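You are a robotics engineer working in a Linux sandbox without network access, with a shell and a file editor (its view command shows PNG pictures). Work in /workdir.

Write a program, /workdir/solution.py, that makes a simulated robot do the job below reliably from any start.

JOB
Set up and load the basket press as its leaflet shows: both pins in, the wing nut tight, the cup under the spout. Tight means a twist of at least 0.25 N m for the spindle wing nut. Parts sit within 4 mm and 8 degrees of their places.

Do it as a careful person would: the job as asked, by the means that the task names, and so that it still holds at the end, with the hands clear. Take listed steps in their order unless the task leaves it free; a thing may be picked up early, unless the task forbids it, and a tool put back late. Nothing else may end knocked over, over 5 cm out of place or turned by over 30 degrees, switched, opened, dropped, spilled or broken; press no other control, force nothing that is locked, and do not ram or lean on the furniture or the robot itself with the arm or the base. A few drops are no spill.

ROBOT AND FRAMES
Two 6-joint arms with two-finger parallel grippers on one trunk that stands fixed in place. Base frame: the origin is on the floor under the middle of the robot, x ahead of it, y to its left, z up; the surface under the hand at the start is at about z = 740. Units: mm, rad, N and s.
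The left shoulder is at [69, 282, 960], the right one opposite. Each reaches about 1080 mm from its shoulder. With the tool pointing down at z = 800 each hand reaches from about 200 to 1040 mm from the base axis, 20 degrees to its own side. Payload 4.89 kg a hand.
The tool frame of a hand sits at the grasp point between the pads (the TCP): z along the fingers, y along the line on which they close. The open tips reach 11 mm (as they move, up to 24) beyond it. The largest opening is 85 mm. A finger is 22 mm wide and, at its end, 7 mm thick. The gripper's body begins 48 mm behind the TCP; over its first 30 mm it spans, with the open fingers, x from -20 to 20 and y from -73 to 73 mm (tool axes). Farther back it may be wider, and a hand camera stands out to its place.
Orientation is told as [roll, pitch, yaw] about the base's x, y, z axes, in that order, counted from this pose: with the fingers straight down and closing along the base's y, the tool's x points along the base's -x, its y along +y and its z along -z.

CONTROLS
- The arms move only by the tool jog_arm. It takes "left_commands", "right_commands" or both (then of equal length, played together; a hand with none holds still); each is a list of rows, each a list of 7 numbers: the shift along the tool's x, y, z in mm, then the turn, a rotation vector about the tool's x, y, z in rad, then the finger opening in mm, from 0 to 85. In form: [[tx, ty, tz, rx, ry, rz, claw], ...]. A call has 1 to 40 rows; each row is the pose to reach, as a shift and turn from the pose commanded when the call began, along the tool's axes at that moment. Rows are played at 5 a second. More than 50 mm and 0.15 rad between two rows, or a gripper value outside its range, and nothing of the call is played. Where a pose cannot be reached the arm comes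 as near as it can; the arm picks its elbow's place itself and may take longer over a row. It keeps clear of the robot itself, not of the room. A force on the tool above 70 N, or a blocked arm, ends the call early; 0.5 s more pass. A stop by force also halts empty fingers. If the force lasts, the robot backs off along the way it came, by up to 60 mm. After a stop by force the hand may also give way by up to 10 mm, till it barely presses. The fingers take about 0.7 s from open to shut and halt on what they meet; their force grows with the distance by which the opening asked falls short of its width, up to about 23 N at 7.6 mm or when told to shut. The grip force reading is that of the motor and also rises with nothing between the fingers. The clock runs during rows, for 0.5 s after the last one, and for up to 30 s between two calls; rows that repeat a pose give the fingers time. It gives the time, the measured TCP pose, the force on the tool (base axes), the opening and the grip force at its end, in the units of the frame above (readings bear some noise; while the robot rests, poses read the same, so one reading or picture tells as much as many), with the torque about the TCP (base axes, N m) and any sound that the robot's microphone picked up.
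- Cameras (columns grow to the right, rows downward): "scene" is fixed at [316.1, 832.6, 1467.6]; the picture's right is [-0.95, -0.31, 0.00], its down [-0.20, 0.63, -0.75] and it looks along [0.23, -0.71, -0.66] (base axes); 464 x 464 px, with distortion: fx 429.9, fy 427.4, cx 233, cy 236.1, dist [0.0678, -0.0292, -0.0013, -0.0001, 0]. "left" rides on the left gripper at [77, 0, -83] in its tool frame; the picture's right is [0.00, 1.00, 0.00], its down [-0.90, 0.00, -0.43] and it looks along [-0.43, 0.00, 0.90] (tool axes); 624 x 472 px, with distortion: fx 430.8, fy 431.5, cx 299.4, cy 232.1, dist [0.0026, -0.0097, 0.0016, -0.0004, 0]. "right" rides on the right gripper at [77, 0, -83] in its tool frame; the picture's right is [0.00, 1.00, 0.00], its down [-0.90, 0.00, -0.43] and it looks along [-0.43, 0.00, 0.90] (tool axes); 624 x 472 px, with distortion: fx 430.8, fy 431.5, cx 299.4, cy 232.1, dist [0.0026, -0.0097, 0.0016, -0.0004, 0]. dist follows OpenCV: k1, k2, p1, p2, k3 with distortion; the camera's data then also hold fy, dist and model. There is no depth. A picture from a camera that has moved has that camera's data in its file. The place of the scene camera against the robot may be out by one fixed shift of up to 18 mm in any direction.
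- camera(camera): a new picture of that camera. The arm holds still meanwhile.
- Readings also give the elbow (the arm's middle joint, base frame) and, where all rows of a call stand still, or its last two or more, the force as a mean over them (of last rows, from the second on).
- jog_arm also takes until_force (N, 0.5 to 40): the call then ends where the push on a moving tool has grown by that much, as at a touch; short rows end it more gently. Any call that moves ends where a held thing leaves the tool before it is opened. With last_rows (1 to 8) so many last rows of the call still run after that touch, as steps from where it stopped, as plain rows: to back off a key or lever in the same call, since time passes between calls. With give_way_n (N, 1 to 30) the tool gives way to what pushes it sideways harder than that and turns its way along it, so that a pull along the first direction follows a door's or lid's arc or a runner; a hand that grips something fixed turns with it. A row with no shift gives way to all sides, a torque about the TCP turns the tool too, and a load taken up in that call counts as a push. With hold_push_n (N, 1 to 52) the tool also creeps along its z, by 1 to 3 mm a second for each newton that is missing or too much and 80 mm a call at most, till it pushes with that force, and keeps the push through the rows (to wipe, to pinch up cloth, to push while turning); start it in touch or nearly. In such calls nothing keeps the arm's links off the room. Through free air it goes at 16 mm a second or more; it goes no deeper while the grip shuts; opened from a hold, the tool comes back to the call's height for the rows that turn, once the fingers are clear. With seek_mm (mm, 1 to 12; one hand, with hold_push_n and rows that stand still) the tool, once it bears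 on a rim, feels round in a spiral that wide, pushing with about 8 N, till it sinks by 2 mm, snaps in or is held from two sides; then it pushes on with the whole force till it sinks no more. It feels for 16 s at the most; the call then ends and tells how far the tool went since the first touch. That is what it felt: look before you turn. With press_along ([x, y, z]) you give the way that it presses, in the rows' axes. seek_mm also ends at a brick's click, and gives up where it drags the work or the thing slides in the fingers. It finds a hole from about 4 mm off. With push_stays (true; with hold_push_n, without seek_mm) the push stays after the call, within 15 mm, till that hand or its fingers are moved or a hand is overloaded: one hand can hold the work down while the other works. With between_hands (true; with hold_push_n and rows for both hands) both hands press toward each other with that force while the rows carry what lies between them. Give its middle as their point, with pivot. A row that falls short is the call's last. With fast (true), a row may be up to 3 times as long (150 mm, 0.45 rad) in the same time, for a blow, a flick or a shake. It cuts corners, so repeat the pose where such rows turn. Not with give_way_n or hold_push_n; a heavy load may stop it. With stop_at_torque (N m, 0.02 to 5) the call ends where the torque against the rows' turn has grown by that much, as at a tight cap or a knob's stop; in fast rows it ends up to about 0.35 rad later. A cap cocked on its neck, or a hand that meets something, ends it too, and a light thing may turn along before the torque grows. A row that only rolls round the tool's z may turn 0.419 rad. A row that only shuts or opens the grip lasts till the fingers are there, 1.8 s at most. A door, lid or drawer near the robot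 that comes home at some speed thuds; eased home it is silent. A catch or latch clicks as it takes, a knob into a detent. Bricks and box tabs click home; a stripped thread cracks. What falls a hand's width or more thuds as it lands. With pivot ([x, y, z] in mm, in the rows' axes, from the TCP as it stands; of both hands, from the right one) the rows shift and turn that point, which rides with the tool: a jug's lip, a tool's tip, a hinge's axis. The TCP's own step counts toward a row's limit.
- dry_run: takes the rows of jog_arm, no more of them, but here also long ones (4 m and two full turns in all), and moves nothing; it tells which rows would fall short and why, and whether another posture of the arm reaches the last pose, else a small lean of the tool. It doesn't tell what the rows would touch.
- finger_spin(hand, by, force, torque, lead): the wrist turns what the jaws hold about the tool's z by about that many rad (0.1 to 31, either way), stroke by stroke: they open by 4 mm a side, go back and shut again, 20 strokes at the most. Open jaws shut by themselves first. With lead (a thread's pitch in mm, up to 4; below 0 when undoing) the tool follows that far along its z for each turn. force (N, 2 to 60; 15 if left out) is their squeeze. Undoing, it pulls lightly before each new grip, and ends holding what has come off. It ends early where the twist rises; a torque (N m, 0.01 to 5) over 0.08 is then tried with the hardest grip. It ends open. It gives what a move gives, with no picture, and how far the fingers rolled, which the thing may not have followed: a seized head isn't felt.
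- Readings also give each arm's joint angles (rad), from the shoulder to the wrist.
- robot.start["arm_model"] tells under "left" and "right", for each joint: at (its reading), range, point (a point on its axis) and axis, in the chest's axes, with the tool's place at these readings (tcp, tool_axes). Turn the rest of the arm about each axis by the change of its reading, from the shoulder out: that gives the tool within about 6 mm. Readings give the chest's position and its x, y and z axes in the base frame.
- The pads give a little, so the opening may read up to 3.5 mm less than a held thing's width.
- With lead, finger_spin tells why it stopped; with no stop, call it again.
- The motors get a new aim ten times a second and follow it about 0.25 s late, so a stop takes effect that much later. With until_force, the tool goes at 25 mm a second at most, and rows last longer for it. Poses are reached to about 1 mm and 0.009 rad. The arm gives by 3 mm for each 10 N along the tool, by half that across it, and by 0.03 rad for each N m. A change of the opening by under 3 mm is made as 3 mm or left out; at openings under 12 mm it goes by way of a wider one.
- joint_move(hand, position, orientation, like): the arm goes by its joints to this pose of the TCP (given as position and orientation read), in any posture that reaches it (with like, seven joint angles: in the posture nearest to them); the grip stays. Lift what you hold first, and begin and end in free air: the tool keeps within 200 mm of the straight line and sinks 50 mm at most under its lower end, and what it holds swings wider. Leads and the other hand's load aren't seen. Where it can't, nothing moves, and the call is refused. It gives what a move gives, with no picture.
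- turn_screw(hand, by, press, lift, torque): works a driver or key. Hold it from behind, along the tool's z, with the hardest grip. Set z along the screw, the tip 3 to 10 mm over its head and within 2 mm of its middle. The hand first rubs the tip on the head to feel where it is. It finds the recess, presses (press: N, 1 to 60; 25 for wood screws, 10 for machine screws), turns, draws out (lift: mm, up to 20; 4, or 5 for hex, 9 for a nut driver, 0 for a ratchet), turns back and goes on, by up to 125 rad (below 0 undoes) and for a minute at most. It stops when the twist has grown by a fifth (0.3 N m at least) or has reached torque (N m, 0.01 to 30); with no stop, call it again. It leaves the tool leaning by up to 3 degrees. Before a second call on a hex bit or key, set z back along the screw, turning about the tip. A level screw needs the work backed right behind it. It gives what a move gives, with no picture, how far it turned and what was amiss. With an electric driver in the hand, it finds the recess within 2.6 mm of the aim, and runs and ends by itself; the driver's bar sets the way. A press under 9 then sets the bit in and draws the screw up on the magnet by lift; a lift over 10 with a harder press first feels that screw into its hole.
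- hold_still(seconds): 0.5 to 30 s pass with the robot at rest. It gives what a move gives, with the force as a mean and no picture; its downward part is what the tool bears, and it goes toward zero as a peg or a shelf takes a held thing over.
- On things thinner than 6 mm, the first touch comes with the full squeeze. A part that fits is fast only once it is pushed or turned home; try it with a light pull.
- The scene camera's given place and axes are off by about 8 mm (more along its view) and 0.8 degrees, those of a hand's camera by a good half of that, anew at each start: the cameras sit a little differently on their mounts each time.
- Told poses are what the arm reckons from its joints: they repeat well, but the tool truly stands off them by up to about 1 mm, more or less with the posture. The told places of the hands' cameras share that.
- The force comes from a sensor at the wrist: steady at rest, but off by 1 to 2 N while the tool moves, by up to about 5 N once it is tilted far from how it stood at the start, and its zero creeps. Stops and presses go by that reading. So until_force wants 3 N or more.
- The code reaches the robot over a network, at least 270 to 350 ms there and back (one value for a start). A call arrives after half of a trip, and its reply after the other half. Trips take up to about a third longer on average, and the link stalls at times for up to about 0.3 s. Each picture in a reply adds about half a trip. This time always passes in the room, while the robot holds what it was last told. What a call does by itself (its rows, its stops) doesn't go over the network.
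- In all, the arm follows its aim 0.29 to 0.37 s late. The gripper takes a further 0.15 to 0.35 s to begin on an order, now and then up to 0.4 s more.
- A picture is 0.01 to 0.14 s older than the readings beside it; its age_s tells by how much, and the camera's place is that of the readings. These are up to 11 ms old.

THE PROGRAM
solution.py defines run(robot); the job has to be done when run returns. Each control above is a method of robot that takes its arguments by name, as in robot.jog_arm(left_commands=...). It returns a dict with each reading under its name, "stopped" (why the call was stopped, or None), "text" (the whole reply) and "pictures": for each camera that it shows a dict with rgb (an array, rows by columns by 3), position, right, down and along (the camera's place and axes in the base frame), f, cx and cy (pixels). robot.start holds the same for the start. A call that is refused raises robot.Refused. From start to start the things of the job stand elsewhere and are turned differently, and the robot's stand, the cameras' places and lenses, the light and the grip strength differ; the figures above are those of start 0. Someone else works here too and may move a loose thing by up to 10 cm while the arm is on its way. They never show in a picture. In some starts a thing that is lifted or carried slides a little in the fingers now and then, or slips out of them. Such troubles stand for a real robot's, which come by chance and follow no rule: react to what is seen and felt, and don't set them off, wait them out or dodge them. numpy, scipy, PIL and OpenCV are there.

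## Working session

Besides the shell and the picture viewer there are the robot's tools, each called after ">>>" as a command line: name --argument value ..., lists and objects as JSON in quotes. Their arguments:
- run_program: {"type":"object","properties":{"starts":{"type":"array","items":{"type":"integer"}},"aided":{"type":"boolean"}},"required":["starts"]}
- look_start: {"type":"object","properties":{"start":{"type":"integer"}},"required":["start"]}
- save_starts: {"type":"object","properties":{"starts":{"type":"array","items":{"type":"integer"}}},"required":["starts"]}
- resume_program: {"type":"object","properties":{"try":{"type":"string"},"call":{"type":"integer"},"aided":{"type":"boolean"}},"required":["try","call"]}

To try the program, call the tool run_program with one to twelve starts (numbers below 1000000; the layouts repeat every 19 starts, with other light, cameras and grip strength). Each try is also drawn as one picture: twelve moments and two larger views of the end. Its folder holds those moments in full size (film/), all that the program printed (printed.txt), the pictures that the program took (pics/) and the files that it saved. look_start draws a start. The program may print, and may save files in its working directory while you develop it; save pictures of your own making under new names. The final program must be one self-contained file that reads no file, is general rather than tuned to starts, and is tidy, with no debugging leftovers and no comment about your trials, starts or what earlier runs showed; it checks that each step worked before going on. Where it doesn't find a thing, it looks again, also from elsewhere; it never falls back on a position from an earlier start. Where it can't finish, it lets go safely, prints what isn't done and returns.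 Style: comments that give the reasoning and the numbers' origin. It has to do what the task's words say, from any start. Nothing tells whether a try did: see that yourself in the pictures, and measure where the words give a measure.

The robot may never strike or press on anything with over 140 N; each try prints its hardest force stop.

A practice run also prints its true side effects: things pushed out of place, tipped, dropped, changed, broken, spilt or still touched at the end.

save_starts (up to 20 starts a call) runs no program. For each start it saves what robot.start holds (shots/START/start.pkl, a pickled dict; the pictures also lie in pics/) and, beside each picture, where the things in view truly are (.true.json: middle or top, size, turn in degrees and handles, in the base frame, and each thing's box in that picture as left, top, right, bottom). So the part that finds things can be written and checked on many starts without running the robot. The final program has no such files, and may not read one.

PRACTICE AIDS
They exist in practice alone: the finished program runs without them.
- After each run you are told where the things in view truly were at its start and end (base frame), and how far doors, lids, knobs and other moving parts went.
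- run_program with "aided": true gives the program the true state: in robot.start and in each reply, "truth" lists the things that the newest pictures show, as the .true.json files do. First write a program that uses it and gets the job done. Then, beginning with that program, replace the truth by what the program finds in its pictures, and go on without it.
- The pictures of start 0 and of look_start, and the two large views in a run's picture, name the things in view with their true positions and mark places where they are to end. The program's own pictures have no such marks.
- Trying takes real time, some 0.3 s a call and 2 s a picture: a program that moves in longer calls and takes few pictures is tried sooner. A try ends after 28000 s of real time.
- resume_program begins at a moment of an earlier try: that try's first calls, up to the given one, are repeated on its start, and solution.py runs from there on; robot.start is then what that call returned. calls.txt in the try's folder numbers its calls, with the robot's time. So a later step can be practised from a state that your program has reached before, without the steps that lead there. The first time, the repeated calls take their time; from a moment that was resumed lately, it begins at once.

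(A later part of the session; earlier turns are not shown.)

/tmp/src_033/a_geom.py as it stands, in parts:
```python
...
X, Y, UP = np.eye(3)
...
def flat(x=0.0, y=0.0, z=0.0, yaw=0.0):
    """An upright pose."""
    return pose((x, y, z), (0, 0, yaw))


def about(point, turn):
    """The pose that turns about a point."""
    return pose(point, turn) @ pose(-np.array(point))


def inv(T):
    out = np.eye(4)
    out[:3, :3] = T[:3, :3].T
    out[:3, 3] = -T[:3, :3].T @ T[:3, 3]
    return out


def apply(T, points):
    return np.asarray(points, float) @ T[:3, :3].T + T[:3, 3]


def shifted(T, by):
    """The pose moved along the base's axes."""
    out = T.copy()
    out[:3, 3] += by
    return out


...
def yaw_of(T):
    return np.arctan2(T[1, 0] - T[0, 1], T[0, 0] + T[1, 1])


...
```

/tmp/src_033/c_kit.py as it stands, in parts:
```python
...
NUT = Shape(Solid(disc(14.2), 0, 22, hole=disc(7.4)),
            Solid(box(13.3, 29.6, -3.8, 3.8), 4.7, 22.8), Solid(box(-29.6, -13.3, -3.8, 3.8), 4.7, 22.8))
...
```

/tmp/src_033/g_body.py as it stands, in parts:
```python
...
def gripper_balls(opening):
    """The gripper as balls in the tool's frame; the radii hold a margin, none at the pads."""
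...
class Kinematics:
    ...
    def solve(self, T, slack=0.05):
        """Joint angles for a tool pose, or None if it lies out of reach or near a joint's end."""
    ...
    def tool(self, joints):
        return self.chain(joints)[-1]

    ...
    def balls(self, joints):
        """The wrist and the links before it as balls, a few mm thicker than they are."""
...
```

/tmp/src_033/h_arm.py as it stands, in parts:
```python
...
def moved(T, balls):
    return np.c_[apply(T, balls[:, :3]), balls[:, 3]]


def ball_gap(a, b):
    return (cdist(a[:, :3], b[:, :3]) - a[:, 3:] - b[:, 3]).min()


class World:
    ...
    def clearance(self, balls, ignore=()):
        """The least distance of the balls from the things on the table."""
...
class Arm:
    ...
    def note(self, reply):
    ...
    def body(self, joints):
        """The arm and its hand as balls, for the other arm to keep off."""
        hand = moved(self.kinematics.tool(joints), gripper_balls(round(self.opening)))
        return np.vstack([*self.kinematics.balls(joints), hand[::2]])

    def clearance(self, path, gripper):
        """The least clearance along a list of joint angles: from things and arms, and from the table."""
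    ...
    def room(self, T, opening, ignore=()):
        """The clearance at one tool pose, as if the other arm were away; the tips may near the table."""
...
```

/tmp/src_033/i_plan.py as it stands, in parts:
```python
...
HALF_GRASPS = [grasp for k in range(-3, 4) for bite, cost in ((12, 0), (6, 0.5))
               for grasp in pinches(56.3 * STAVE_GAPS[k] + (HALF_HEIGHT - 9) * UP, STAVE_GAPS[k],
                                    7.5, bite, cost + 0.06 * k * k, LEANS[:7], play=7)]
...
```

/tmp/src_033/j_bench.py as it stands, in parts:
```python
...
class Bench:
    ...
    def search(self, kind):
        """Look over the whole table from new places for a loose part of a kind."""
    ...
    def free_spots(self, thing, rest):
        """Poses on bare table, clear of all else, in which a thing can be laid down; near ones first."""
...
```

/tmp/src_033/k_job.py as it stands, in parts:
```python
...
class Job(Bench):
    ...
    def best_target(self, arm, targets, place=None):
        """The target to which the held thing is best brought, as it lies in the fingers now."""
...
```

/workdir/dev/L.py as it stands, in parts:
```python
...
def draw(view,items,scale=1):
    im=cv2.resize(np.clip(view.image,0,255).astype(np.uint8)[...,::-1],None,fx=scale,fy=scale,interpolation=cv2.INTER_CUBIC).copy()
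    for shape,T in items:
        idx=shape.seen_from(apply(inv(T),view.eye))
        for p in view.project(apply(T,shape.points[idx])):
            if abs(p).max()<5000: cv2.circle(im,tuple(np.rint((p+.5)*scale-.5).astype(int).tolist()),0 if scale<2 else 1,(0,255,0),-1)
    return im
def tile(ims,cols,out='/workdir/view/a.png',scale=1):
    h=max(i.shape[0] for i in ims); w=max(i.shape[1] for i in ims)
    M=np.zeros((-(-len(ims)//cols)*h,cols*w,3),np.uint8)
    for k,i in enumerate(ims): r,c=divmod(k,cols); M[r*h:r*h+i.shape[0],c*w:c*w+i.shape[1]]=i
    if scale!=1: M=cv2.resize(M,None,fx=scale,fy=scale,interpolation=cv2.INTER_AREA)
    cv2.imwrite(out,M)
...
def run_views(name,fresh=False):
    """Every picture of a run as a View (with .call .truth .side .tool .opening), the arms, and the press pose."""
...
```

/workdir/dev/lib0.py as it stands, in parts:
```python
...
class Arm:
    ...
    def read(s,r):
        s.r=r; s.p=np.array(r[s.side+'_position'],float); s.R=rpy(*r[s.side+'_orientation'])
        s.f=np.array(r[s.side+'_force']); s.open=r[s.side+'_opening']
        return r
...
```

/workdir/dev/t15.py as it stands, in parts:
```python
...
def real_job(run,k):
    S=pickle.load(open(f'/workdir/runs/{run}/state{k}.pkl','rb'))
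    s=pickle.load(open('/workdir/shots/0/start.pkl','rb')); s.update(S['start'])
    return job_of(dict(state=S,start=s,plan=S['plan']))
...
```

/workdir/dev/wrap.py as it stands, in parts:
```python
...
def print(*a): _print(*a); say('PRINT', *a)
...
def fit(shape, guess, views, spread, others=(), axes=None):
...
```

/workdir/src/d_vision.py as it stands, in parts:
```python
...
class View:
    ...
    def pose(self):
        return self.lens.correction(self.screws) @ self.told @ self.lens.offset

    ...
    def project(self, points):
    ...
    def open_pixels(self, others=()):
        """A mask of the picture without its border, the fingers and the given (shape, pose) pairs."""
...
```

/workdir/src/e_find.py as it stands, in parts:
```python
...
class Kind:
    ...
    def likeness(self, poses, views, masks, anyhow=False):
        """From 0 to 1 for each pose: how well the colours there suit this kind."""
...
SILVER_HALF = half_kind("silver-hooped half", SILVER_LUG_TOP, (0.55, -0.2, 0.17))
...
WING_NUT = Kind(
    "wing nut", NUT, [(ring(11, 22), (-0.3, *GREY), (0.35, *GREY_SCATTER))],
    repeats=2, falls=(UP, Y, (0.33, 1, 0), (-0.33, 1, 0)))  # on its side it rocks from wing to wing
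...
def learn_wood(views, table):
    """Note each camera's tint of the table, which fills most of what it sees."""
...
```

```bash
cd /workdir && grep "\] fit half-moon" runs/035_start114/trace.txt | awk -F'[][ ]' '$2>=252 && $2<=257' | cut -c1-200; cat > /tmp/a.py <<'E'
exec(open('/workdir/dev/L.py').read())
s,L=pickle.load(open('/workdir/runs/035_start114/log.pkl','rb'))
for i in range(248,261):
    n,k,r=L[i]; print(i+1,n,len(k.get('right_commands',())),{a:b for a,b in k.items() if 'commands' not in a},r.get('right_position'),r.get('right_force'),r.get('right_opening'),r.get('right_grasp_force'),r.get('stopped'))
ims=[cv2.imread(f) for f in sorted(glob.glob('/workdir/runs/035_start114/fit_25[47]_*board.png'))[::2]]
V,arms,P,s=run_views('035_start114')
ims+=[draw(v,[]) for v in V if v.call in (263,323,325,327)]
tile(ims,3,scale=0.75)
E
python /tmp/a.py
```

```text
[252 743s] fit half-moon board 1v sup 0.70 moved [ 0.57 -0.14 -0.88] [ 0.38 1.15 -0.11]
[252 743s] fit half-moon board 1v sup 0.77 moved [ 0.38 -0.03 -0.97] [-0.41 0.04 0.12]
[254 749s] fit half-moon board 1v sup 0.83 moved [-0.77 -0.56 -0.04] [-0.47 0.03 -0.44]
[254 749s] fit half-moon board 1v sup 0.83 moved [-0.76 -0.45 -0.02] [-0.94 0.38 -0.34]
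[257 755s] fit half-moon board 1v sup 0.60 moved [-1.87 -0.4 -0.81] [ 1.25 0.15 -1.07]
[257 755s] fit half-moon board 1v sup 0.61 moved [-1.79 -0.44 -1.14] [ 0.9 0.77 -1.45]
249 jog_arm 10 {'until_force': 6} [382.4, -176.8, 765.5] [-0.5, 0.8, 0.2] 60.0 0.1 None
250 jog_arm 2 {} [382.4, -176.9, 765.5] [-0.1, 0.7, 0.4] 47.2 40.6 None
251 jog_arm 8 {} [382.4, -176.7, 855.1] [0.1, 0.6, -0.3] 47.2 40.3 None
252 camera 0 {'camera': 'right'} None None None None None
253 jog_arm 21 {} [658.5, 89.2, 980.4] [0.5, 1.0, -0.4] 47.2 40.7 None
254 camera 0 {'camera': 'right'} None None None None None
255 jog_arm 1 {} [659.8, 88.4, 980.5] [-0.3, 0.9, -0.4] 47.2 40.6 None
256 jog_arm 15 {'until_force': 6} [660.6, 88.3, 909.7] [0.4, 1.3, 0.3] 43.2 39.7 None
257 camera 0 {'camera': 'right'} None None None None None
258 jog_arm 1 {} [661.4, 88.9, 909.8] [0.2, 0.9, 0.1] 43.2 39.8 None
259 jog_arm 3 {'until_force': 5} [662.0, 89.1, 904.1] [0.3, 1.2, -0.1] 43.2 39.8 None
260 jog_arm 2 {} [661.9, 89.1, 904.2] [0.2, 1.4, 0.5] 55.6 0.1 None
261 jog_arm 5 {} [661.5, 89.7, 975.6] [0.8, 0.9, -0.4] 55.6 0.1 None
```

View /workdir/view/a.png

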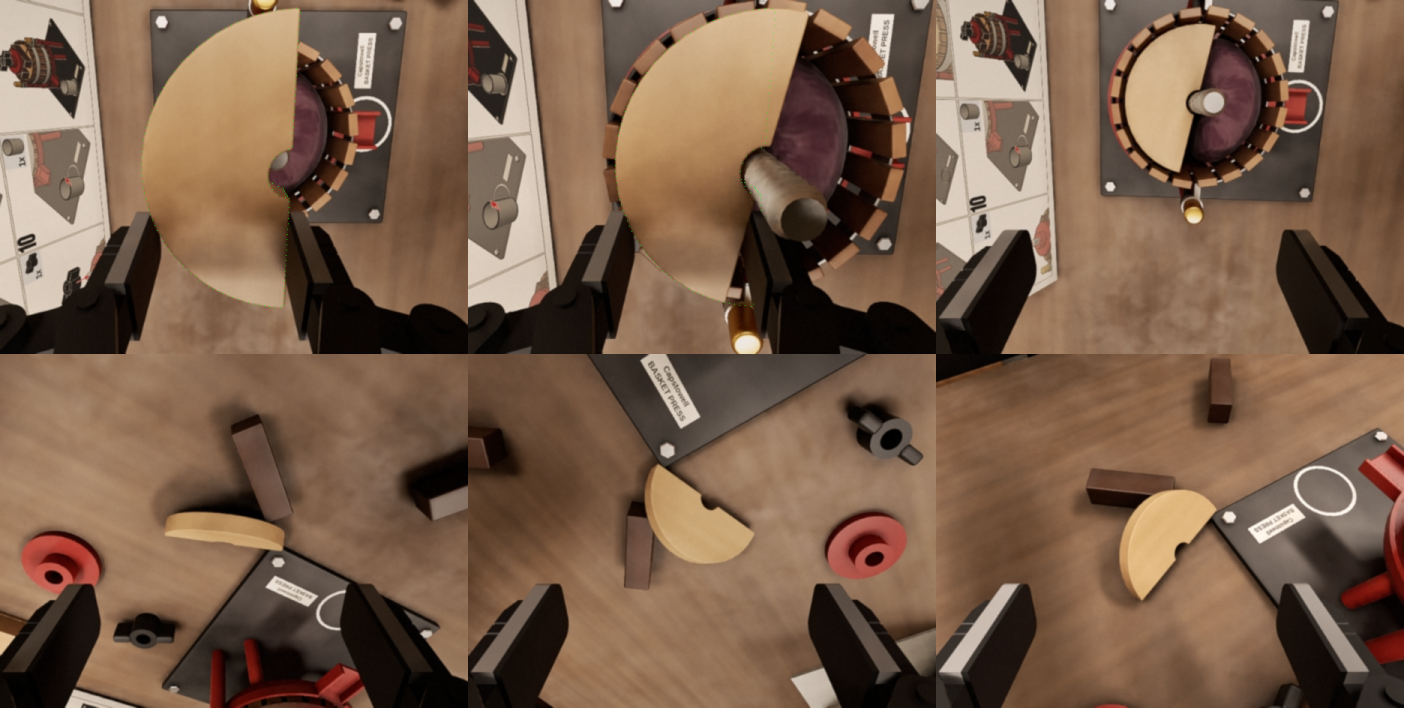

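```bash
cd /workdir && for f in runs/0{25,26,27,28,29,30,31,32,33,35}_*/trace.txt; do g=$(grep -m1 "take opening 4[67]" $f | awk '{print $7}'); s=$(grep "slipped out" $f | sed 's/.*: the \(.*\) slipped.*/\1/' | tr '\n' ','); n=$(grep -c "take opening" $f); echo "$(basename $(dirname $f)) sq=$g takes=$n $s"; done | awk 'NF>3' ; cat runs/0{25,26,27,28,29,30,31,32,33,35}_*/trace.txt | grep -c "take opening"
```

```text
026_start102 sq= takes=5 pin,
026_start103 sq=29.1 takes=11 half-moon board,press block,
026_start104 sq= takes=5 silver-hooped half,pin,
026_start109 sq= takes=8 pin,
027_start0 sq=22.9 takes=8 [100 299s] trouble pin the pin slipped out of the fingers,[126 387s] trouble pin the pin slipped out of the fingers,
027_start16 sq=24.8 takes=10 [158 479s] trouble half-moon board the half-moon board slipped out of the fingers,
027_start6 sq=20.5 takes=9 [100 334s] trouble wing nut the wing nut slipped out of the fingers,
033_start102 sq=32.8 takes=17 pin,mash bag,wing nut,cup,cup,
033_start103 sq=28.5 takes=16 pin,pin,mash bag,
033_start104 sq=31.7 takes=13 wing nut,cup,
033_start109 sq=26.8 takes=16 mash bag,
035_start114 sq=40.7 takes=9 half-moon board,half-moon board,
035_start115 sq= takes=3 silver-hooped half,
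035_start118 sq=36.5 takes=14 pin,half-moon board,wing nut,
035_start119 sq=31.8 takes=15 thrust plate,
494grep: runs/028_*/trace.txt: No such file or directory
grep: runs/028_*/trace.txt: No such file or directory
grep: runs/028_*/trace.txt: No such file or directory
grep: runs/029_*/trace.txt: No such file or directory
grep: runs/029_*/trace.txt: No such file or directory
grep: runs/029_*/trace.txt: No such file or directory
cat: 'runs/028_*/trace.txt': No such file or directory
cat: 'runs/029_*/trace.txt': No such file or directory
```

```bash
cd /workdir && cat > /tmp/a.py <<'E'
import pickle,glob,numpy as np,re
# opening drift while holding, from traces: slide entries of see_hold per part
for f in sorted(glob.glob('/workdir/runs/03[2-5]_*/trace.txt')+glob.glob('/workdir/runs/02[5-9]_*/trace.txt')):
    cur=None; prev=None; out=[]
    for l in open(f):
        m=re.search(r'choose ([^:]*):',l)
        if m: cur=m[1]; prev=np.zeros(6)
        m=re.search(r'see_hold .*slide \[([^]]*)\] \[([^]]*)\]',l)
        if m and cur:
            v=np.array((m[1]+' '+m[2]).split(),float)
            d=v-prev; prev=v
            if np.linalg.norm(d[:3])>3.2 or np.linalg.norm(d[3:])>5: out.append(f"{cur.split()[-1]}({np.linalg.norm(d[:3]):.0f}mm,{np.linalg.norm(d[3:]):.0f}d)")
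        if 'slipped out' in l: out.append('SLIP-'+cur.split()[-1])
    if out: print(f.split('/')[-2],*out)
E
python /tmp/a.py
```

```text
025_start96 pin(5mm,1d)
026_start102 SLIP-pin
026_start103 SLIP-board SLIP-block
026_start104 SLIP-half SLIP-pin
026_start107 pin(1mm,7d) pin(2mm,7d)
026_start108 pin(3mm,5d)
026_start109 half(7mm,2d) SLIP-pin
027_start0 half(5mm,2d) half(5mm,3d) SLIP-half SLIP-halfTraceback (most recent call last):
  File "/tmp/a.py", line 13, in <module>
    if 'slipped out' in l: out.append('SLIP-'+cur.split()[-1])
                                              ^^^^^^^^^
AttributeError: 'NoneType' object has no attribute 'split'
```

```bash
cd /workdir && grep -v "\] fit\|\] find\|\] climb" runs/035_start115/trace.txt | cut -c1-220 | awk '/===== 1/{p=1} p' | grep -v "see_again" | head -24; echo; grep -v "\] fit\|\] find\|\] climb" runs/035_start118/trace.txt | cut -c1-220 | awk '/===== 11/{p=1} p' | grep -v "see_again" | head -70
```

```text
[71 229s] ===== 1 silver-hooped half real 470s
[71 229s] choose silver-hooped half: bring at [556. 144. 776.] left w7.5 cost 1.09 lean 36 G [56.3 7.9 83.47] [ 106.65 -106.65 34.65] (3.8s)
[78 248s] see_hold [555.79 144.97 866.83] slide [0.1 0.05 0.53] [-1.07 -0.22 -1.72] (0.2s)
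[78 248s] take opening 8.3 squeeze 29.0 force [ 1.4 1.3 -0.5] (0.4s)
[79 250s] jog_arm left 16 {} [575.1 83.8 974.3] F [1.5 1.5 0.9] T [-0.22 0.14 0.13] op 0.0 23.6 stopped in row 4 (left hand): the held thing left the tool; the comman heard: thud
[79 250s] PRINT silver-hooped half: the silver-hooped half slipped out of the fingers
[97 307s] identify silver-hooped half q 0.48 [535.19 72.27 780.72] tilt 79 (17.8s)
[97 307s] examine silver-hooped half [535.76 72.52 782.09] missing 0 last [547.78 110.75 798.68] [ 80.27 37.89 -84.86] (20.1s)
[97 307s] review [584.05 113.33 928.09] (27.6s)
[97 307s] choose silver-hooped half: pass_over at [535. 72. 781.] left w71.6 cost 0.24 lean 11 G [ 10.71 -52. 36. ] [-62.63 78.75 -78.75] (8.3s)
[106 355s] see_hold [535.24 72.2 870.87] slide [-0.48 0.75 0.55] [ 0.15 -0.18 0.38] (0.2s)
[106 355s] take opening 72.0 squeeze 28.3 force [ 0. -0.2 -1.1] (0.6s)
[108 362s] see_hold [ 561.13 -181.46 1111.02] slide [-0.96 0.81 0.14] [-0.08 -0.32 0.18] (0.1s)
[117 390s] PRINT silver-hooped half: a pose is not clear
[117 390s] PRINT silver-hooped half: a pose is not clear
[117 390s] PRINT silver-hooped half: a pose is not clear
[117 390s] PRINT silver-hooped half: a pose is not clear
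[117 390s] PRINT silver-hooped half: a pose is not clear
[117 390s] PRINT silver-hooped half: a pose is not clear
[117 390s] PRINT silver-hooped half: a pose is not clear
[117 390s] PRINT silver-hooped half: a pose is not clear
[117 390s] PRINT silver-hooped half: a pose is not clear
[117 390s] PRINT silver-hooped half: a pose is not clear
[117 390s] PRINT silver-hooped half: a pose is not clear

[354 969s] ===== 11 wing nut real 1205s
[354 969s] choose wing nut: bring at [ 785. -416. 752.] right w28.4 cost 0.00 lean 0 G [ 0. 0. 29.04] [ 0. 180. 0.] (0.1s)
[361 991s] jog_arm right 8 {} [ 784.9 -415.8 859.7] F [ 0.2 -0.4 1. ] T [0.04 0. 0.03] op 0.0 29.5 stopped in row 8 (right hand): the held thing left the tool; the comma
[361 991s] PRINT wing nut: the wing nut slipped out of the fingers
[378 1040s] identify wing nut q 0.48 [ 777.63 -304.61 753.24] tilt 0 (3.2s)
[378 1040s] examine wing nut [ 777.61 -304.5 752.94] missing 0 last [ 777.72 -304.61 741.84] [-0.09 -0.43 19.86] ERR [0.6 0.4 1.2] TRUE [777.0, -305.0, 752.0] yaw -169.0 tilt 180 (5.1s)
[378 1040s] review [ 785.44 -415.57 841.4 ] (9.1s)
[378 1040s] choose wing nut: bring at [ 778. -305. 753.] right w28.4 cost 0.00 lean 0 G [ 0. 0. 29.04] [ 0. 180. 0.] (0.1s)
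[385 1061s] see_hold [ 777.8 -304.82 843.29] slide [-0.34 -0.06 0.13] [ 0.91 0.29 -1.57] ERR [0.8 0.2 1.3] TRUE [777.0, -305.0, 842.0] yaw -169.0 tilt 179 (0.1s)
[385 1061s] take opening 28.0 squeeze 36.9 force [ 0.2 -0.4 -0.6] (0.3s)
[387 1066s] see_hold [634.54 9.57 964.47] slide [0.01 0.04 0.41] [ 1.05 0.33 -1.43] ERR [ 0.5 -0.4 1.5] TRUE [634.0, 10.0, 963.0] yaw 178.0 tilt 179 (0.1s)
[390 1069s] see_hold [635.82 9.8 953.79] slide [-0.29 -0.07 0.19] [ 1.21 0.38 -1.54] ERR [ 0.8 -0.2 0.8] TRUE [635.0, 10.0, 953.0] yaw 178.0 tilt 179 (0.1s)
[392 1074s] touch_down -3.61 force [-0.2 -0.1 -0.1] (0.0s)
[392 1074s] seat wing nut True (0.0s)
[397 1086s] measure wing nut [ 0.87 -0.19 2.07] [ -0.18 -0.07 -84.18] err 2.3mm 0.2deg ERR [ 0.5 -0.2 1.1] TRUE [636.0, 10.0, 932.0] yaw 92.0 tilt 180 (0.9s)
[430 1167s] measure wing nut [ 1.28 -0.24 0.03] [ 0.01 -0.02 107.16] err 1.3mm 0.0deg ERR [ 0.9 0.7 -0.9] TRUE [636.0, 9.0, 932.0] yaw -68.0 tilt 180 (0.6s)
[455 1229s] measure wing nut [1.49 0.38 0.17] [ -0.01 0. 126.02] err 1.5mm 0.0deg ERR [ 1.1 0.3 -0.8] TRUE [636.0, 10.0, 932.0] yaw 125.0 tilt 180 (0.7s)
[480 1290s] measure wing nut [1.52 0.82 0.09] [ 0. 0. 108.35] err 1.7mm 0.0deg ERR [ 1.1 0.7 -0.9] TRUE [636.0, 10.0, 932.0] yaw 114.0 tilt 180 (0.7s)
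[503 1348s] PRINT Stopped: the wing nut does not come tight
[504 1354s] PRINT Not done: wing nut, cup
[504 1354s] end, real 1620s cpu 147s ['VmHWM:\t 276732 kB\n']
```

```bash
cd /workdir && cat dev/t15.py; cat > /tmp/a.py <<'E'
exec(open('/workdir/dev/L.py').read())
s,L=pickle.load(open('/workdir/runs/035_start115/log.pkl','rb'))
for i in range(104,len(L)):
    n,k,r=L[i]; print(i+1,n,[ (a,len(b)) for a,b in k.items() if 'commands' in a],r.get('left_position'),r.get('left_opening'),r.get('right_position'),r.get('right_orientation'),r.get('right_opening'),r.get('stopped'))
V,arms,P,s=run_views('035_start115')
ims=[draw(v,[]) for v in V if v.call in (108,110,111)]
V,arms,P,s=run_views('035_start118')
ims+=[draw(v,[])[100:400,150:500] for v in V if 372<v.call<=378]
ims[3:]=[cv2.resize(i,(624,472),interpolation=cv2.INTER_CUBIC) for i in ims[3:]]
tile(ims,3,scale=0.75)
E
python /tmp/a.py
```

```text
# planning for parts that have come to rest against something
_s=open("/workdir/dev/t14.py").read(); exec(_s[:_s.rindex("if __na"+"me__")])
def real_job(run,k):
    S=pickle.load(open(f'/workdir/runs/{run}/state{k}.pkl','rb'))
    s=pickle.load(open('/workdir/shots/0/start.pkl','rb')); s.update(S['start'])
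    return job_of(dict(state=S,start=s,plan=S['plan']))
RUNS=sorted(os.path.basename(os.path.dirname(f)) for f in glob.glob('/workdir/runs/026_*/state8.pkl'))
def case(seed):
    rng=np.random.default_rng(seed); k=rng.choice([2,2,2,2,4,6,8,8,10,11,12,12,0]); 
    while not os.path.exists(f'/workdir/runs/{(run:=rng.choice(RUNS))}/state{k}.pkl'): pass
    job=real_job(run,k); w=job.world; K=job.places[k].kind
    t=next(t for t in w.things if t.kind is K and not t.place); w.things.remove(t); balls=t.balls()
    for _ in range(1000):
        rest=K.rests[0 if rng.random()<.6 else rng.integers(len(K.rests))].pose
        p=t.middle+(w.press.middle-t.middle)*rng.random()+rng.normal(size=3)*50
        T=flat(p[0],p[1],w.table,rng.uniform(0,7))@rest; way=level(rng.uniform(0,7))
        if w.clearance(moved(T,balls))<5: continue
        for _ in range(60):
            c=w.clearance(moved(T,balls))
            if c<.6: break
            T=shifted(T,way*min(c,5))
        if c<.6 and w.bare_room(apply(T,K.shape.middle)[None])[0]>=0 and T[0,3]>220:
            near=min(w.things,key=lambda o:o.shape.distance(apply(inv(o.pose)@T,balls[:,:3])).min())
            return job,K,T,f"{run} {K.name} at {apply(T,K.shape.middle).round()} {'up' if K.upright(T) else 'fallen'} by {near.kind.name if near.kind else 'easel' if near.shape is EASEL else 'press'}"
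if __name__=='__main__':
    for seed in eval(sys.argv[1]):
        t0=time.time(); job,K,T,text=case(seed); print(seed,text,':',plan_line(job,K,T),'(%.0fs)'%(time.time()-t0),flush=True)
105 jog_arm [('left_commands', 8)] [486.6, 97.6, 873.5] 72.0 [341.6, -600.2, 1141.8] [-0.002, 0.001, 0.0] 85.3 None
106 camera [] None None None None None None
107 jog_arm [('left_commands', 26)] [526.1, -221.0, 1100.3] 72.0 [341.5, -600.2, 1141.9] [-0.002, 0.0, 0.0] 85.3 None
108 camera [] None None None None None None
109 jog_arm [('right_commands', 19)] [526.1, -220.9, 1100.3] 72.0 [568.4, -208.8, 1235.0] [0.091, 0.181, -1.988] 85.3 None
110 camera [] None None None None None None
111 camera [] None None None None None None
112 jog_arm [('right_commands', 3)] [526.1, -221.0, 1100.3] 72.0 [574.3, -205.5, 1201.6] [0.082, 0.183, -1.988] 21.6 None
113 jog_arm [('right_commands', 10)] [526.1, -221.0, 1100.3] 72.0 [581.7, -198.9, 1152.7] [0.082, 0.181, -1.988] 21.6 None
114 jog_arm [('right_commands', 2)] [525.6, -220.8, 1100.3] 72.0 [582.0, -198.9, 1152.8] [0.083, 0.183, -1.985] 8.1 None
115 jog_arm [('left_commands', 2)] [526.3, -221.5, 1100.2] 83.2 [581.7, -198.8, 1152.4] [0.082, 0.182, -1.988] 8.1 None
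116 jog_arm [('left_commands', 7)] [478.9, -184.2, 1097.7] 83.2 [581.7, -198.9, 1152.4] [0.082, 0.182, -1.988] 8.1 None
117 jog_arm [('left_commands', 36)] [335.2, 600.9, 1139.8] 83.2 [581.7, -198.9, 1152.4] [0.082, 0.182, -1.988] 8.1 None
```

View /workdir/view/a.png

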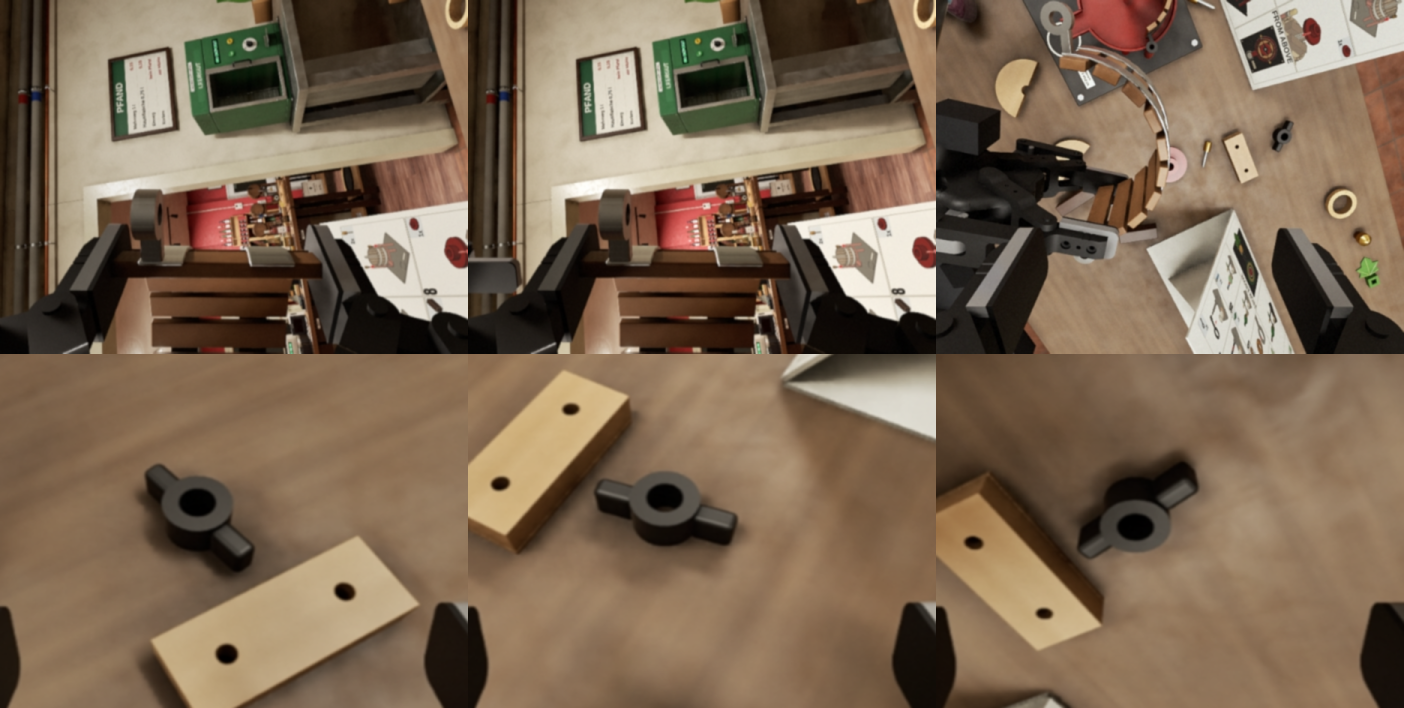

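```bash
cd /workdir && cat dev/t14.py | head -40; cat > /tmp/a.py <<'E'
_s=open("/workdir/dev/t15.py").read(); exec(_s[:_s.rindex("if __na"+"me__")])
job=real_job('035_start115',1); w=job.world
s,L=pickle.load(open('/workdir/runs/035_start115/log.pkl','rb'))
for a in job.arms: a.note(L[116][2]); a.told_aim=a.told
left,right=job.arms
t=next(t for t in w.things if t.kind is SILVER_HALF)
# pose from the giver's hold
left.note(L[113][2]); G=pose([10.71,-52,36],np.radians([-62.63,78.75,-78.75])); t.pose=left.tool@inv(G); left.note(L[116][2])
right.held,right.hold=t,inv(right.tool)@t.pose; right.grasp=HALF_GRASPS[0]
spots=job.free_spots(t,t.kind.rest); print(sorted({tuple(apply(T,t.shape.middle).round()) for T in spots}))
T=job.best_target(right,spots); print(apply(T,t.shape.middle),np.degrees(yaw_of(T)))
goal=shifted(T,80*UP)@inv(right.hold); j=right.kinematics.solve(goal,slack=0.0); print(j)
g=np.vstack([gripper_balls(8),moved(right.hold,t.balls())]); print(right.clearance([j],g),right.room(goal,8,[t]))
wrist,links=right.kinematics.balls(j); hand=moved(goal,g); other=left.body(left.joints)
print(ball_gap(hand[hand[:,3]>8],links),ball_gap(hand,other),ball_gap(wrist,other),ball_gap(links,other))
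E
python /tmp/a.py
```

```text
# planning for the recorded drop cases
exec(open('/workdir/dev/cases.py').read())
F='/workdir/dev/found.pkl'
def found():
    if os.path.exists(F): return pickle.load(open(F,'rb'))
    out=[]; plans={}
    for n,c in enumerate(load_cases()):
        K=c['K']; bulk=[(t.shape,t.pose) for t in c['things'] if t.margin<10]
        q,T=Hunt(K,c['C'],c['table'],bulk).identify(pose(c['mid']-K.shape.middle),c['C'])
        if c['run'] not in plans:
            plans[c['run']]=Chart(c['survey'],*AREA,c['table'],[b for b in bulk if b[0] is EASEL]).bare([Thing(KINDS[k].shape,U) for k,U,i in c['first']])
            start=pickle.load(open(f"/workdir/runs/{c['run']}/log.pkl",'rb'))[0]
        out.append(dict(n=n,kind=KINDS.index(K),T=T,q=q,state=c['state'],plan=plans[c['run']],start=start,err=np.linalg.norm(apply(T,K.shape.middle)-c['mid'])))
    pickle.dump(out,open(F,'wb')); return out
def job_of(f):
    S=f['state']; r=_R(); r.start=f['start']; job=Job(r); w=job.world; w.table=S['table']; w.unseen=0; w.things=[]
    for kk,T,m,p in S['things']:
        if m>10: continue
        t=Thing(PRESS if kk=='P' else EASEL if kk=='E' else KINDS[kk].shape,T,None if isinstance(kk,str) else KINDS[kk],m)
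        if p is not None: t.place=job.places[p]; job.places[p].thing=t; t.place.done=True
        w.things.append(t)
    w.press=w.things[0]; w.floor_plan=f['plan']
    for a,(l,mount) in zip(job.arms,S['lens']): vars(a.lens).update(l); a.mount=mount
    return job
def plan_line(job,K,T):
    w=job.world; pl=next(p for p in job.places if p.kind is K)
    for t in w.things:
        if t.kind is K: t.kind=None
    t=Thing(K.shape,T,K); w.things.append(t); line=''
    if pl.drop: job.aim_beside_twin(pl,False)
    for k in range(4):
        try: m,t,d=job.choose(pl)
        except Trouble: return line+'STUCK'
        line+=f'{m.__name__} '
        if m==job.make_way: line+=f'{(d[1]-d[0].pose)[:3,3].round()} > '; d[0].pose=d[1]; continue
        if m==job.drag: line+=f'{d[2].round()} > '; t.pose=shifted(t.pose,d[2]); continue
        line+=f'{d[0].side[0]} w{d[1].width} c{d[1].cost+taking_cost(d[0],t,d[1]):.1f} lean {np.degrees(slant_of(t.pose@d[1].tool)):.0f} '
        if m!=job.move_over: return line
        t.pose=d[2]; line+='> '
    return line
[(np.float64(290.0), np.float64(400.0), np.float64(776.0)), (np.float64(290.0), np.float64(440.0), np.float64(776.0)), (np.float64(330.0), np.float64(400.0), np.float64(776.0)), (np.float64(330.0), np.float64(440.0), np.float64(776.0)), (np.float64(330.0), np.float64(480.0), np.float64(776.0)), (np.float64(690.0), np.float64(280.0), np.float64(776.0)), (np.float64(770.0), np.float64(320.0), np.float64(776.0)), (np.float64(810.0), np.float64(320.0), np.float64(776.0)), (np.float64(850.0), np.float64(320.0), np.float64(776.0)), (np.float64(850.0), np.float64(360.0), np.float64(776.0)), (np.float64(850.0), np.float64(400.0), np.float64(776.0)), (np.float64(890.0), np.float64(360.0), np.float64(776.0))]
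[330.   400.   776.09] 180.0
[ 1.13  0.99  0.73  1.72  1.58 -0.45]
[-4.95 40.  ] 40.0
60.78178093233956 -4.95458606044491 -0.7774134701309947 106.68168019693812
```

```bash
cd /workdir && cat > /tmp/b.py <<'E'
exec(open('/workdir/dev/L.py').read())
V,arms,P,s=run_views('035_start118'); learn_wood(V[:12],740)
C=[v for v in V if 372<v.call<=378]; print([v.call for v in C])
T0=flat(777.6,-304.6,740,np.radians(19.9)); ims=[]
for name,T in (('up',T0),('down',T0@about(NUT.middle,np.pi*X))):
    for sp in ((2,2,2,.06,.06,.06),(2,2,0.3,1e-5,1e-5,.06),(2,2,0.01,1e-5,1e-5,.06)):
        U,sup=fit(NUT,T,C,sp); print(name,sp,round(sup,3),apply(U,NUT.middle),WING_NUT.likeness([U],C,[v.open_pixels() for v in C],True))
    for v in C:
        u=(v.project(apply(U,NUT.middle)[None])[0]*4).astype(int); ims.append(draw(v,[(NUT,U)],4)[u[1]-220:u[1]+220,u[0]-240:u[0]+240])
tile(ims,3)
E
python /tmp/b.py
```

```text
[374, 376, 378]
up (2, 2, 2, 0.06, 0.06, 0.06) 0.502 [ 777.62 -304.61  753.22] [0.93]
up (2, 2, 0.3, 1e-05, 1e-05, 0.06) 0.413 [ 778.01 -304.83  751.78] [0.82]
up (2, 2, 0.01, 1e-05, 1e-05, 0.06) 0.377 [ 778.17 -304.97  751.4 ] [0.77]
down (2, 2, 2, 0.06, 0.06, 0.06) 0.629 [ 777.69 -304.49  752.23] [0.43]
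down (2, 2, 0.3, 1e-05, 1e-05, 0.06) 0.61 [ 777.66 -304.39  751.67] [0.41]
down (2, 2, 0.01, 1e-05, 1e-05, 0.06) 0.592 [ 777.68 -304.37  751.4 ] [0.41]
```

View /workdir/view/a.png

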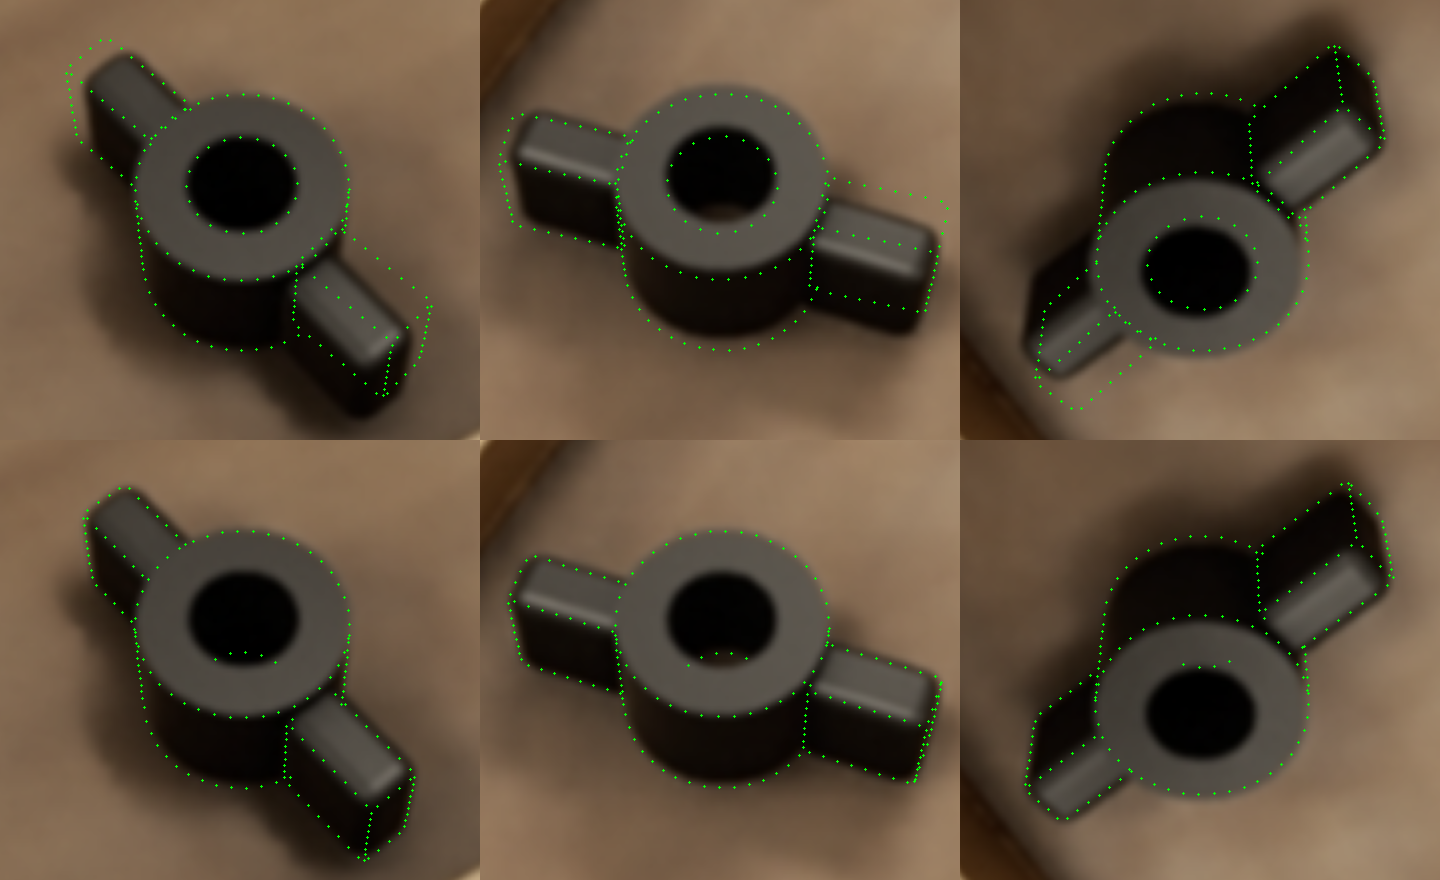

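```bash
cd /workdir && sed -n 30,150p src/b_shape.py; cat dev/build.py; cat dev/cases.py | head -50; cat dev/t13.py
```

```text
def batches(items, size):
    """A long list in pieces, so that the arrays that are made from it stay small."""
    return [items[k:k + size] for k in range(0, len(items), size)]


class Solid:
    """An outline (counter-clockwise) drawn upward through levels, perhaps with a hole.

    A level is a height, or a height and how far the outline is drawn in there.
    edges names the edges that show in a picture: t(op), b(ottom), s(ides).
    """

    def __init__(self, outline, *levels, hole=None, edges="tbs"):
        self.outline, self.hole, self.edges = outline, hole, edges
        self.levels = [z if isinstance(z, tuple) else (z, 0.0) for z in levels]
        self.corners = np.array([(*xy, z) for z, by in self.levels for xy in inset(outline, by)])

    def edge_rows(self, step):
        """Per edge point: place, direction, and the normals of the two faces that meet there."""
        rows = []

        def add(starts, ends, face_a, face_b):
            for a, b, first, second in zip(starts, ends, face_a, face_b):
                count = max(1, int(np.linalg.norm(b - a) / step + 0.37))
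                for share in (np.arange(count) + 0.5) / count:
                    rows.append((*(a + share * (b - a)), *unit(b - a), *first, *second))

        for loop in (self.outline, self.hole):
            if loop is None:
                continue
            outer = loop is self.outline
            rings = [np.c_[inset(loop, by) if outer else loop[::-1], np.full(len(loop), z)]
                     for z, by in self.levels]
            cap = np.tile(UP, (len(loop), 1))
            faces = [unit(np.cross(np.roll(low, -1, 0) - low, high - low))
                     for low, high in zip(rings, rings[1:])]
            for k, (ring, below, above) in enumerate(zip(rings, [-cap] + faces, faces + [cap])):
                place = "b" if k == 0 else "t" if k == len(faces) else "s"
                if place in self.edges and (outer or place == "t"):
                    add(ring, np.roll(ring, -1, 0), below, above)
            if outer and "s" in self.edges:
                for low, high, face in zip(rings, rings[1:], faces):
                    add(low, high, face, np.roll(face, 1, 0))
        return rows


class Shape:
    """step: between edge points. cell, pad: the grain of the distance maps, and their reach."""

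    def __init__(self, *solids, step=2.0, cell=0.5, pad=30.0, by_hue=False):
        self.solids, self.cell, self.by_hue = solids, cell, by_hue
        rows = np.array([row for solid in solids for row in solid.edge_rows(step)]).reshape(-1, 12)
        self.points, self.along, self.face_a, self.face_b = np.split(rows, 4, axis=1)
        self.corners = np.vstack([solid.corners for solid in solids])
        self.sharp = (self.face_a * self.face_b).sum(1) < 0.6  # faces over 53 degrees apart

        # The bulk: one slab between each two levels, as a map of distances to its outline.
        slabs = [(inset(s.outline, max(a[1], b[1])), s.hole, a[0], b[0])
                 for s in solids for a, b in zip(s.levels, s.levels[1:])]
        self.bottoms, self.tops = np.array([slab[2:] for slab in slabs], float).T
        self.low, self.high = self.corners.min(0), self.corners.max(0)
        self.middle = (self.low + self.high) / 2
        self.radius = np.linalg.norm(self.high - self.low) / 2
        self.origin = self.low[:2] - pad
        size = np.ceil((self.high[:2] + pad - self.origin) / cell).astype(int)
        self.maps = np.empty((*size, len(slabs)), np.float16)
        for k, (outline, hole, _, _) in enumerate(slabs):
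            mask = np.zeros(size[::-1], np.uint8)
            for loop, value in ((outline, 1), (hole, 0)):
                if loop is not None:
                    cells = np.round((loop - self.origin) / cell * 16).astype(np.int32)
                    cv2.fillPoly(mask, [cells], value, shift=4)
            outside, inside = (cv2.distanceTransform(m, cv2.DIST_L2, cv2.DIST_MASK_PRECISE)
                               for m in (1 - mask, mask))
            self.maps[..., k] = (outside - np.maximum(inside - 1, 0)).T * cell
        # For sight lines: a bit per slab, by place and by height. The slabs are shrunk a
        # little so that an edge does not hide itself.
        bits = np.uint16(1 << np.arange(len(slabs)))
        heights = np.arange(self.low[2], self.high[2] + cell, cell)[:, None]
        self.place_bits = (self.maps < -0.5 * cell) @ bits
        self.height_bits = ((heights >= self.bottoms) & (heights <= self.tops)) @ bits
        self.height_bits[[0, -1]] = 0

    def grounded(self, T):
        """The pose moved up or down till the shape stands on z = 0."""
        return shifted(T, -apply(T, self.corners)[:, 2].min() * UP)

    def distance(self, points):
        """Distance of points (in the shape's frame) from the bulk; below 0 inside."""
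        cells = np.round((points[:, :2] - self.origin) / self.cell).astype(int)
        held = np.clip(cells, 0, np.array(self.maps.shape[:2]) - 1)
        side = self.maps[held[:, 0], held[:, 1]] + np.hypot(*(cells - held).T)[:, None] * self.cell
        height = np.maximum(self.bottoms - points[:, 2:], points[:, 2:] - self.tops)
        outside = np.hypot(np.maximum(side, 0), np.maximum(height, 0))
        return (outside + np.minimum(np.maximum(side, height), 0)).min(1)

    def hides(self, points, eye):
        """Which points the bulk hides from the eye (all in the shape's frame)."""
        length = np.linalg.norm(eye - points, axis=1)
        way = unit(eye - points) + 1e-9
        near, far = (self.low - points) / way, (self.high - points) / way
        enter = np.maximum(np.minimum(near, far).max(1), 2 * self.cell)
        leave = np.minimum(np.maximum(near, far).min(1), length)
        hidden = enter < leave
        for some in batches(np.flatnonzero(hidden), 500):
            first, last = enter[some, None], leave[some, None]
            along = np.minimum(first + np.arange(0, (last - first).max(), 2 * self.cell), last)
            samples = points[some, None] + way[some, None] * along[..., None]
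            x, y, z = np.moveaxis((samples - (*self.origin, self.low[2])) / self.cell + 0.5, -1, 0).astype(int)
            hidden[some] = (self.place_bits[x, y] & self.height_bits.take(z, mode="clip")).any(1)
        return hidden

    def seen_from(self, eye):
        """Indices of the edge points that show: creases, and the outlines of round faces."""
        way = eye - self.points
        a, b = (way * self.face_a).sum(1) > 0, (way * self.face_b).sum(1) > 0
        index = np.flatnonzero(np.where(self.sharp, a | b, a != b))
        return index[~self.hides(self.points[index], eye)]


import sys,glob,base64,zlib,argparse,os
p=argparse.ArgumentParser(); p.add_argument('--last',type=int,default=99); p.add_argument('--resume'); p.add_argument('--first',type=int,default=0)
p.add_argument('--verbose',action='store_true'); p.add_argument('--final',action='store_true'); p.add_argument('--nolog',action='store_true'); p.add_argument('--extra'); a=p.parse_args()
s=''.join(open(f).read() for f in sorted(glob.glob('/workdir/src/[a-z]_*.py')))
if not a.final:
    R=''
    if a.resume:
        import pickle
        b=open(f'/workdir/runs/{a.resume}/state{a.first}.pkl','rb').read(); R=base64.b64encode(zlib.compress(b)).decode(); print('resume at call',pickle.loads(b)['calls'])
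    s+=f'\n\nFIRST={a.first}; LAST={a.last}; VERBOSE={a.verbose}; KEEP={not a.nolog}\nRESUME={R!r}\n'+open('/workdir/dev/wrap.py').read()
    if a.extra: s+=open(a.extra).read()
compile(s,'solution.py','exec'); open('/workdir/solution.py','w').write(s)
exec(open('/workdir/dev/L.py').read())
KINDS=list(STOCK)
def load_cases():
    for d in sorted(glob.glob('/workdir/runs/027_start*')):
        f=d+'/cases.pkl'
        if not os.path.exists(f): continue
        V,arms,P,s=run_views(os.path.basename(d)); by={v.call:v for v in V}
        for c in pickle.load(open(f,'rb')):
            S=c['state']
            for a,(l,m) in zip(arms.values(),S['lens']): vars(a.lens).update(l)
            c['run']=os.path.basename(d); c['K']=KINDS[c['kind']]; c['survey']=V[:22]
            c['P']=[(by[a],by[b]) for a,b in c['pairs']]; c['C']=[by[a] for a in c['close']]
            c['things']=[Thing(PRESS if k=='P' else EASEL if k=='E' else KINDS[k].shape,T,None if isinstance(k,str) else KINDS[k],m) for k,T,m,p in S['things']]
            if 'nut' in c['truth']['name']: c['K']=WING_NUT
            c['mid']=np.array(c['truth']['centre'],float); c['table']=S['table']
            yield c
def crop(im,view,p,r=60,size=180):
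    u=np.rint(view.project(p[None])[0]).astype(int); im=cv2.copyMakeBorder(im,400,400,400,400,0); u=np.clip(u,-300,900)+400
    return cv2.resize(im[u[1]-r:u[1]+r,u[0]-r:u[0]+r],(size,size),interpolation=cv2.INTER_AREA)
def bgr(v): return np.clip(v.image,0,255).astype(np.uint8)[...,::-1].copy()
exec(open('/workdir/dev/cases.py').read())
print([(k.name,len(k.cores)) for k in STOCK])
args=sys.argv[1:]; part=None
if args and args[0] in('e','o'): part=int(args.pop(0)=='o')
want=[int(a) for a in args]; ims=[]
BALL=functools.lru_cache(None)(lambda r: Shape(Solid(disc(r),-r*.5,r*.5,edges=''),cell=3))
for n,c in enumerate(load_cases()):
    if want and n not in want or part is not None and n%2!=part: continue
    t0=time.time(); K=c['K']
    now={i:t for i,t in zip(c['ids'],c['things'])}
    gone=[(KINDS[k].shape,T) for k,T,i in c['first'] if i not in now or gap(now[i].pose,T)[0]>5]
    balls=[(BALL(t.shape.radius),pose(t.middle)) for t in c['things'] if t.margin>10 and np.linalg.norm(t.middle-c['mid'])>t.shape.radius+K.shape.radius]
    bulk=[(t.shape,t.pose) for t in c['things'] if t.margin<10]
    for old,new in c['P']: new.news=changes(new,old,c['table'],gone)*new.open_pixels(balls)
    far=[new for old,new in c['P']]
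    leads=list(itertools.islice(Hunt(K,far,c['table'],bulk).leads(0.12),3)); errs=[round(float(np.linalg.norm(apply(p,K.shape.middle)-c['mid']))) for p in leads]
    t1=time.time()
    lead=next((p for p,e in zip(leads,errs) if e<60),pose(c['mid']+(20,15,0)-K.shape.middle))
    q,T=Hunt(K,far+c['C'],c['table'],bulk).identify(lead,c['C'])
    wrong=[(k.name[:6],round(Hunt(k,far+c['C'],c['table'],bulk).identify(pose(c['mid']-k.shape.middle),c['C'])[0]/k.bar,2)) for k in np.random.default_rng(n).choice([k for k in STOCK if k is not K and k is not PIN_HOLDER],2,replace=False)] if os.environ.get('W') else ''
    print(n,wrong,K.name,len(far),'leads',errs,'q %.2f bar %.2f'%(q,K.bar),'err',(apply(T,K.shape.middle)-c['mid']).round(1),'tilt',round(np.degrees(tilt_of(T))),c['truth']['tilt'],'%.1f %.1f'%(t1-t0,time.time()-t1),flush=True)
    for v in c['C'][:3 if want else 1]:
        im=crop(draw(v,[(K.shape,T)]),v,c['mid'],110,220); cv2.putText(im,str(n),(5,20),0,0.7,(0,255,255),2); ims.append(im)
tile(ims,6,out='/workdir/view/a.png' if not part else '/workdir/view/b.png')
```

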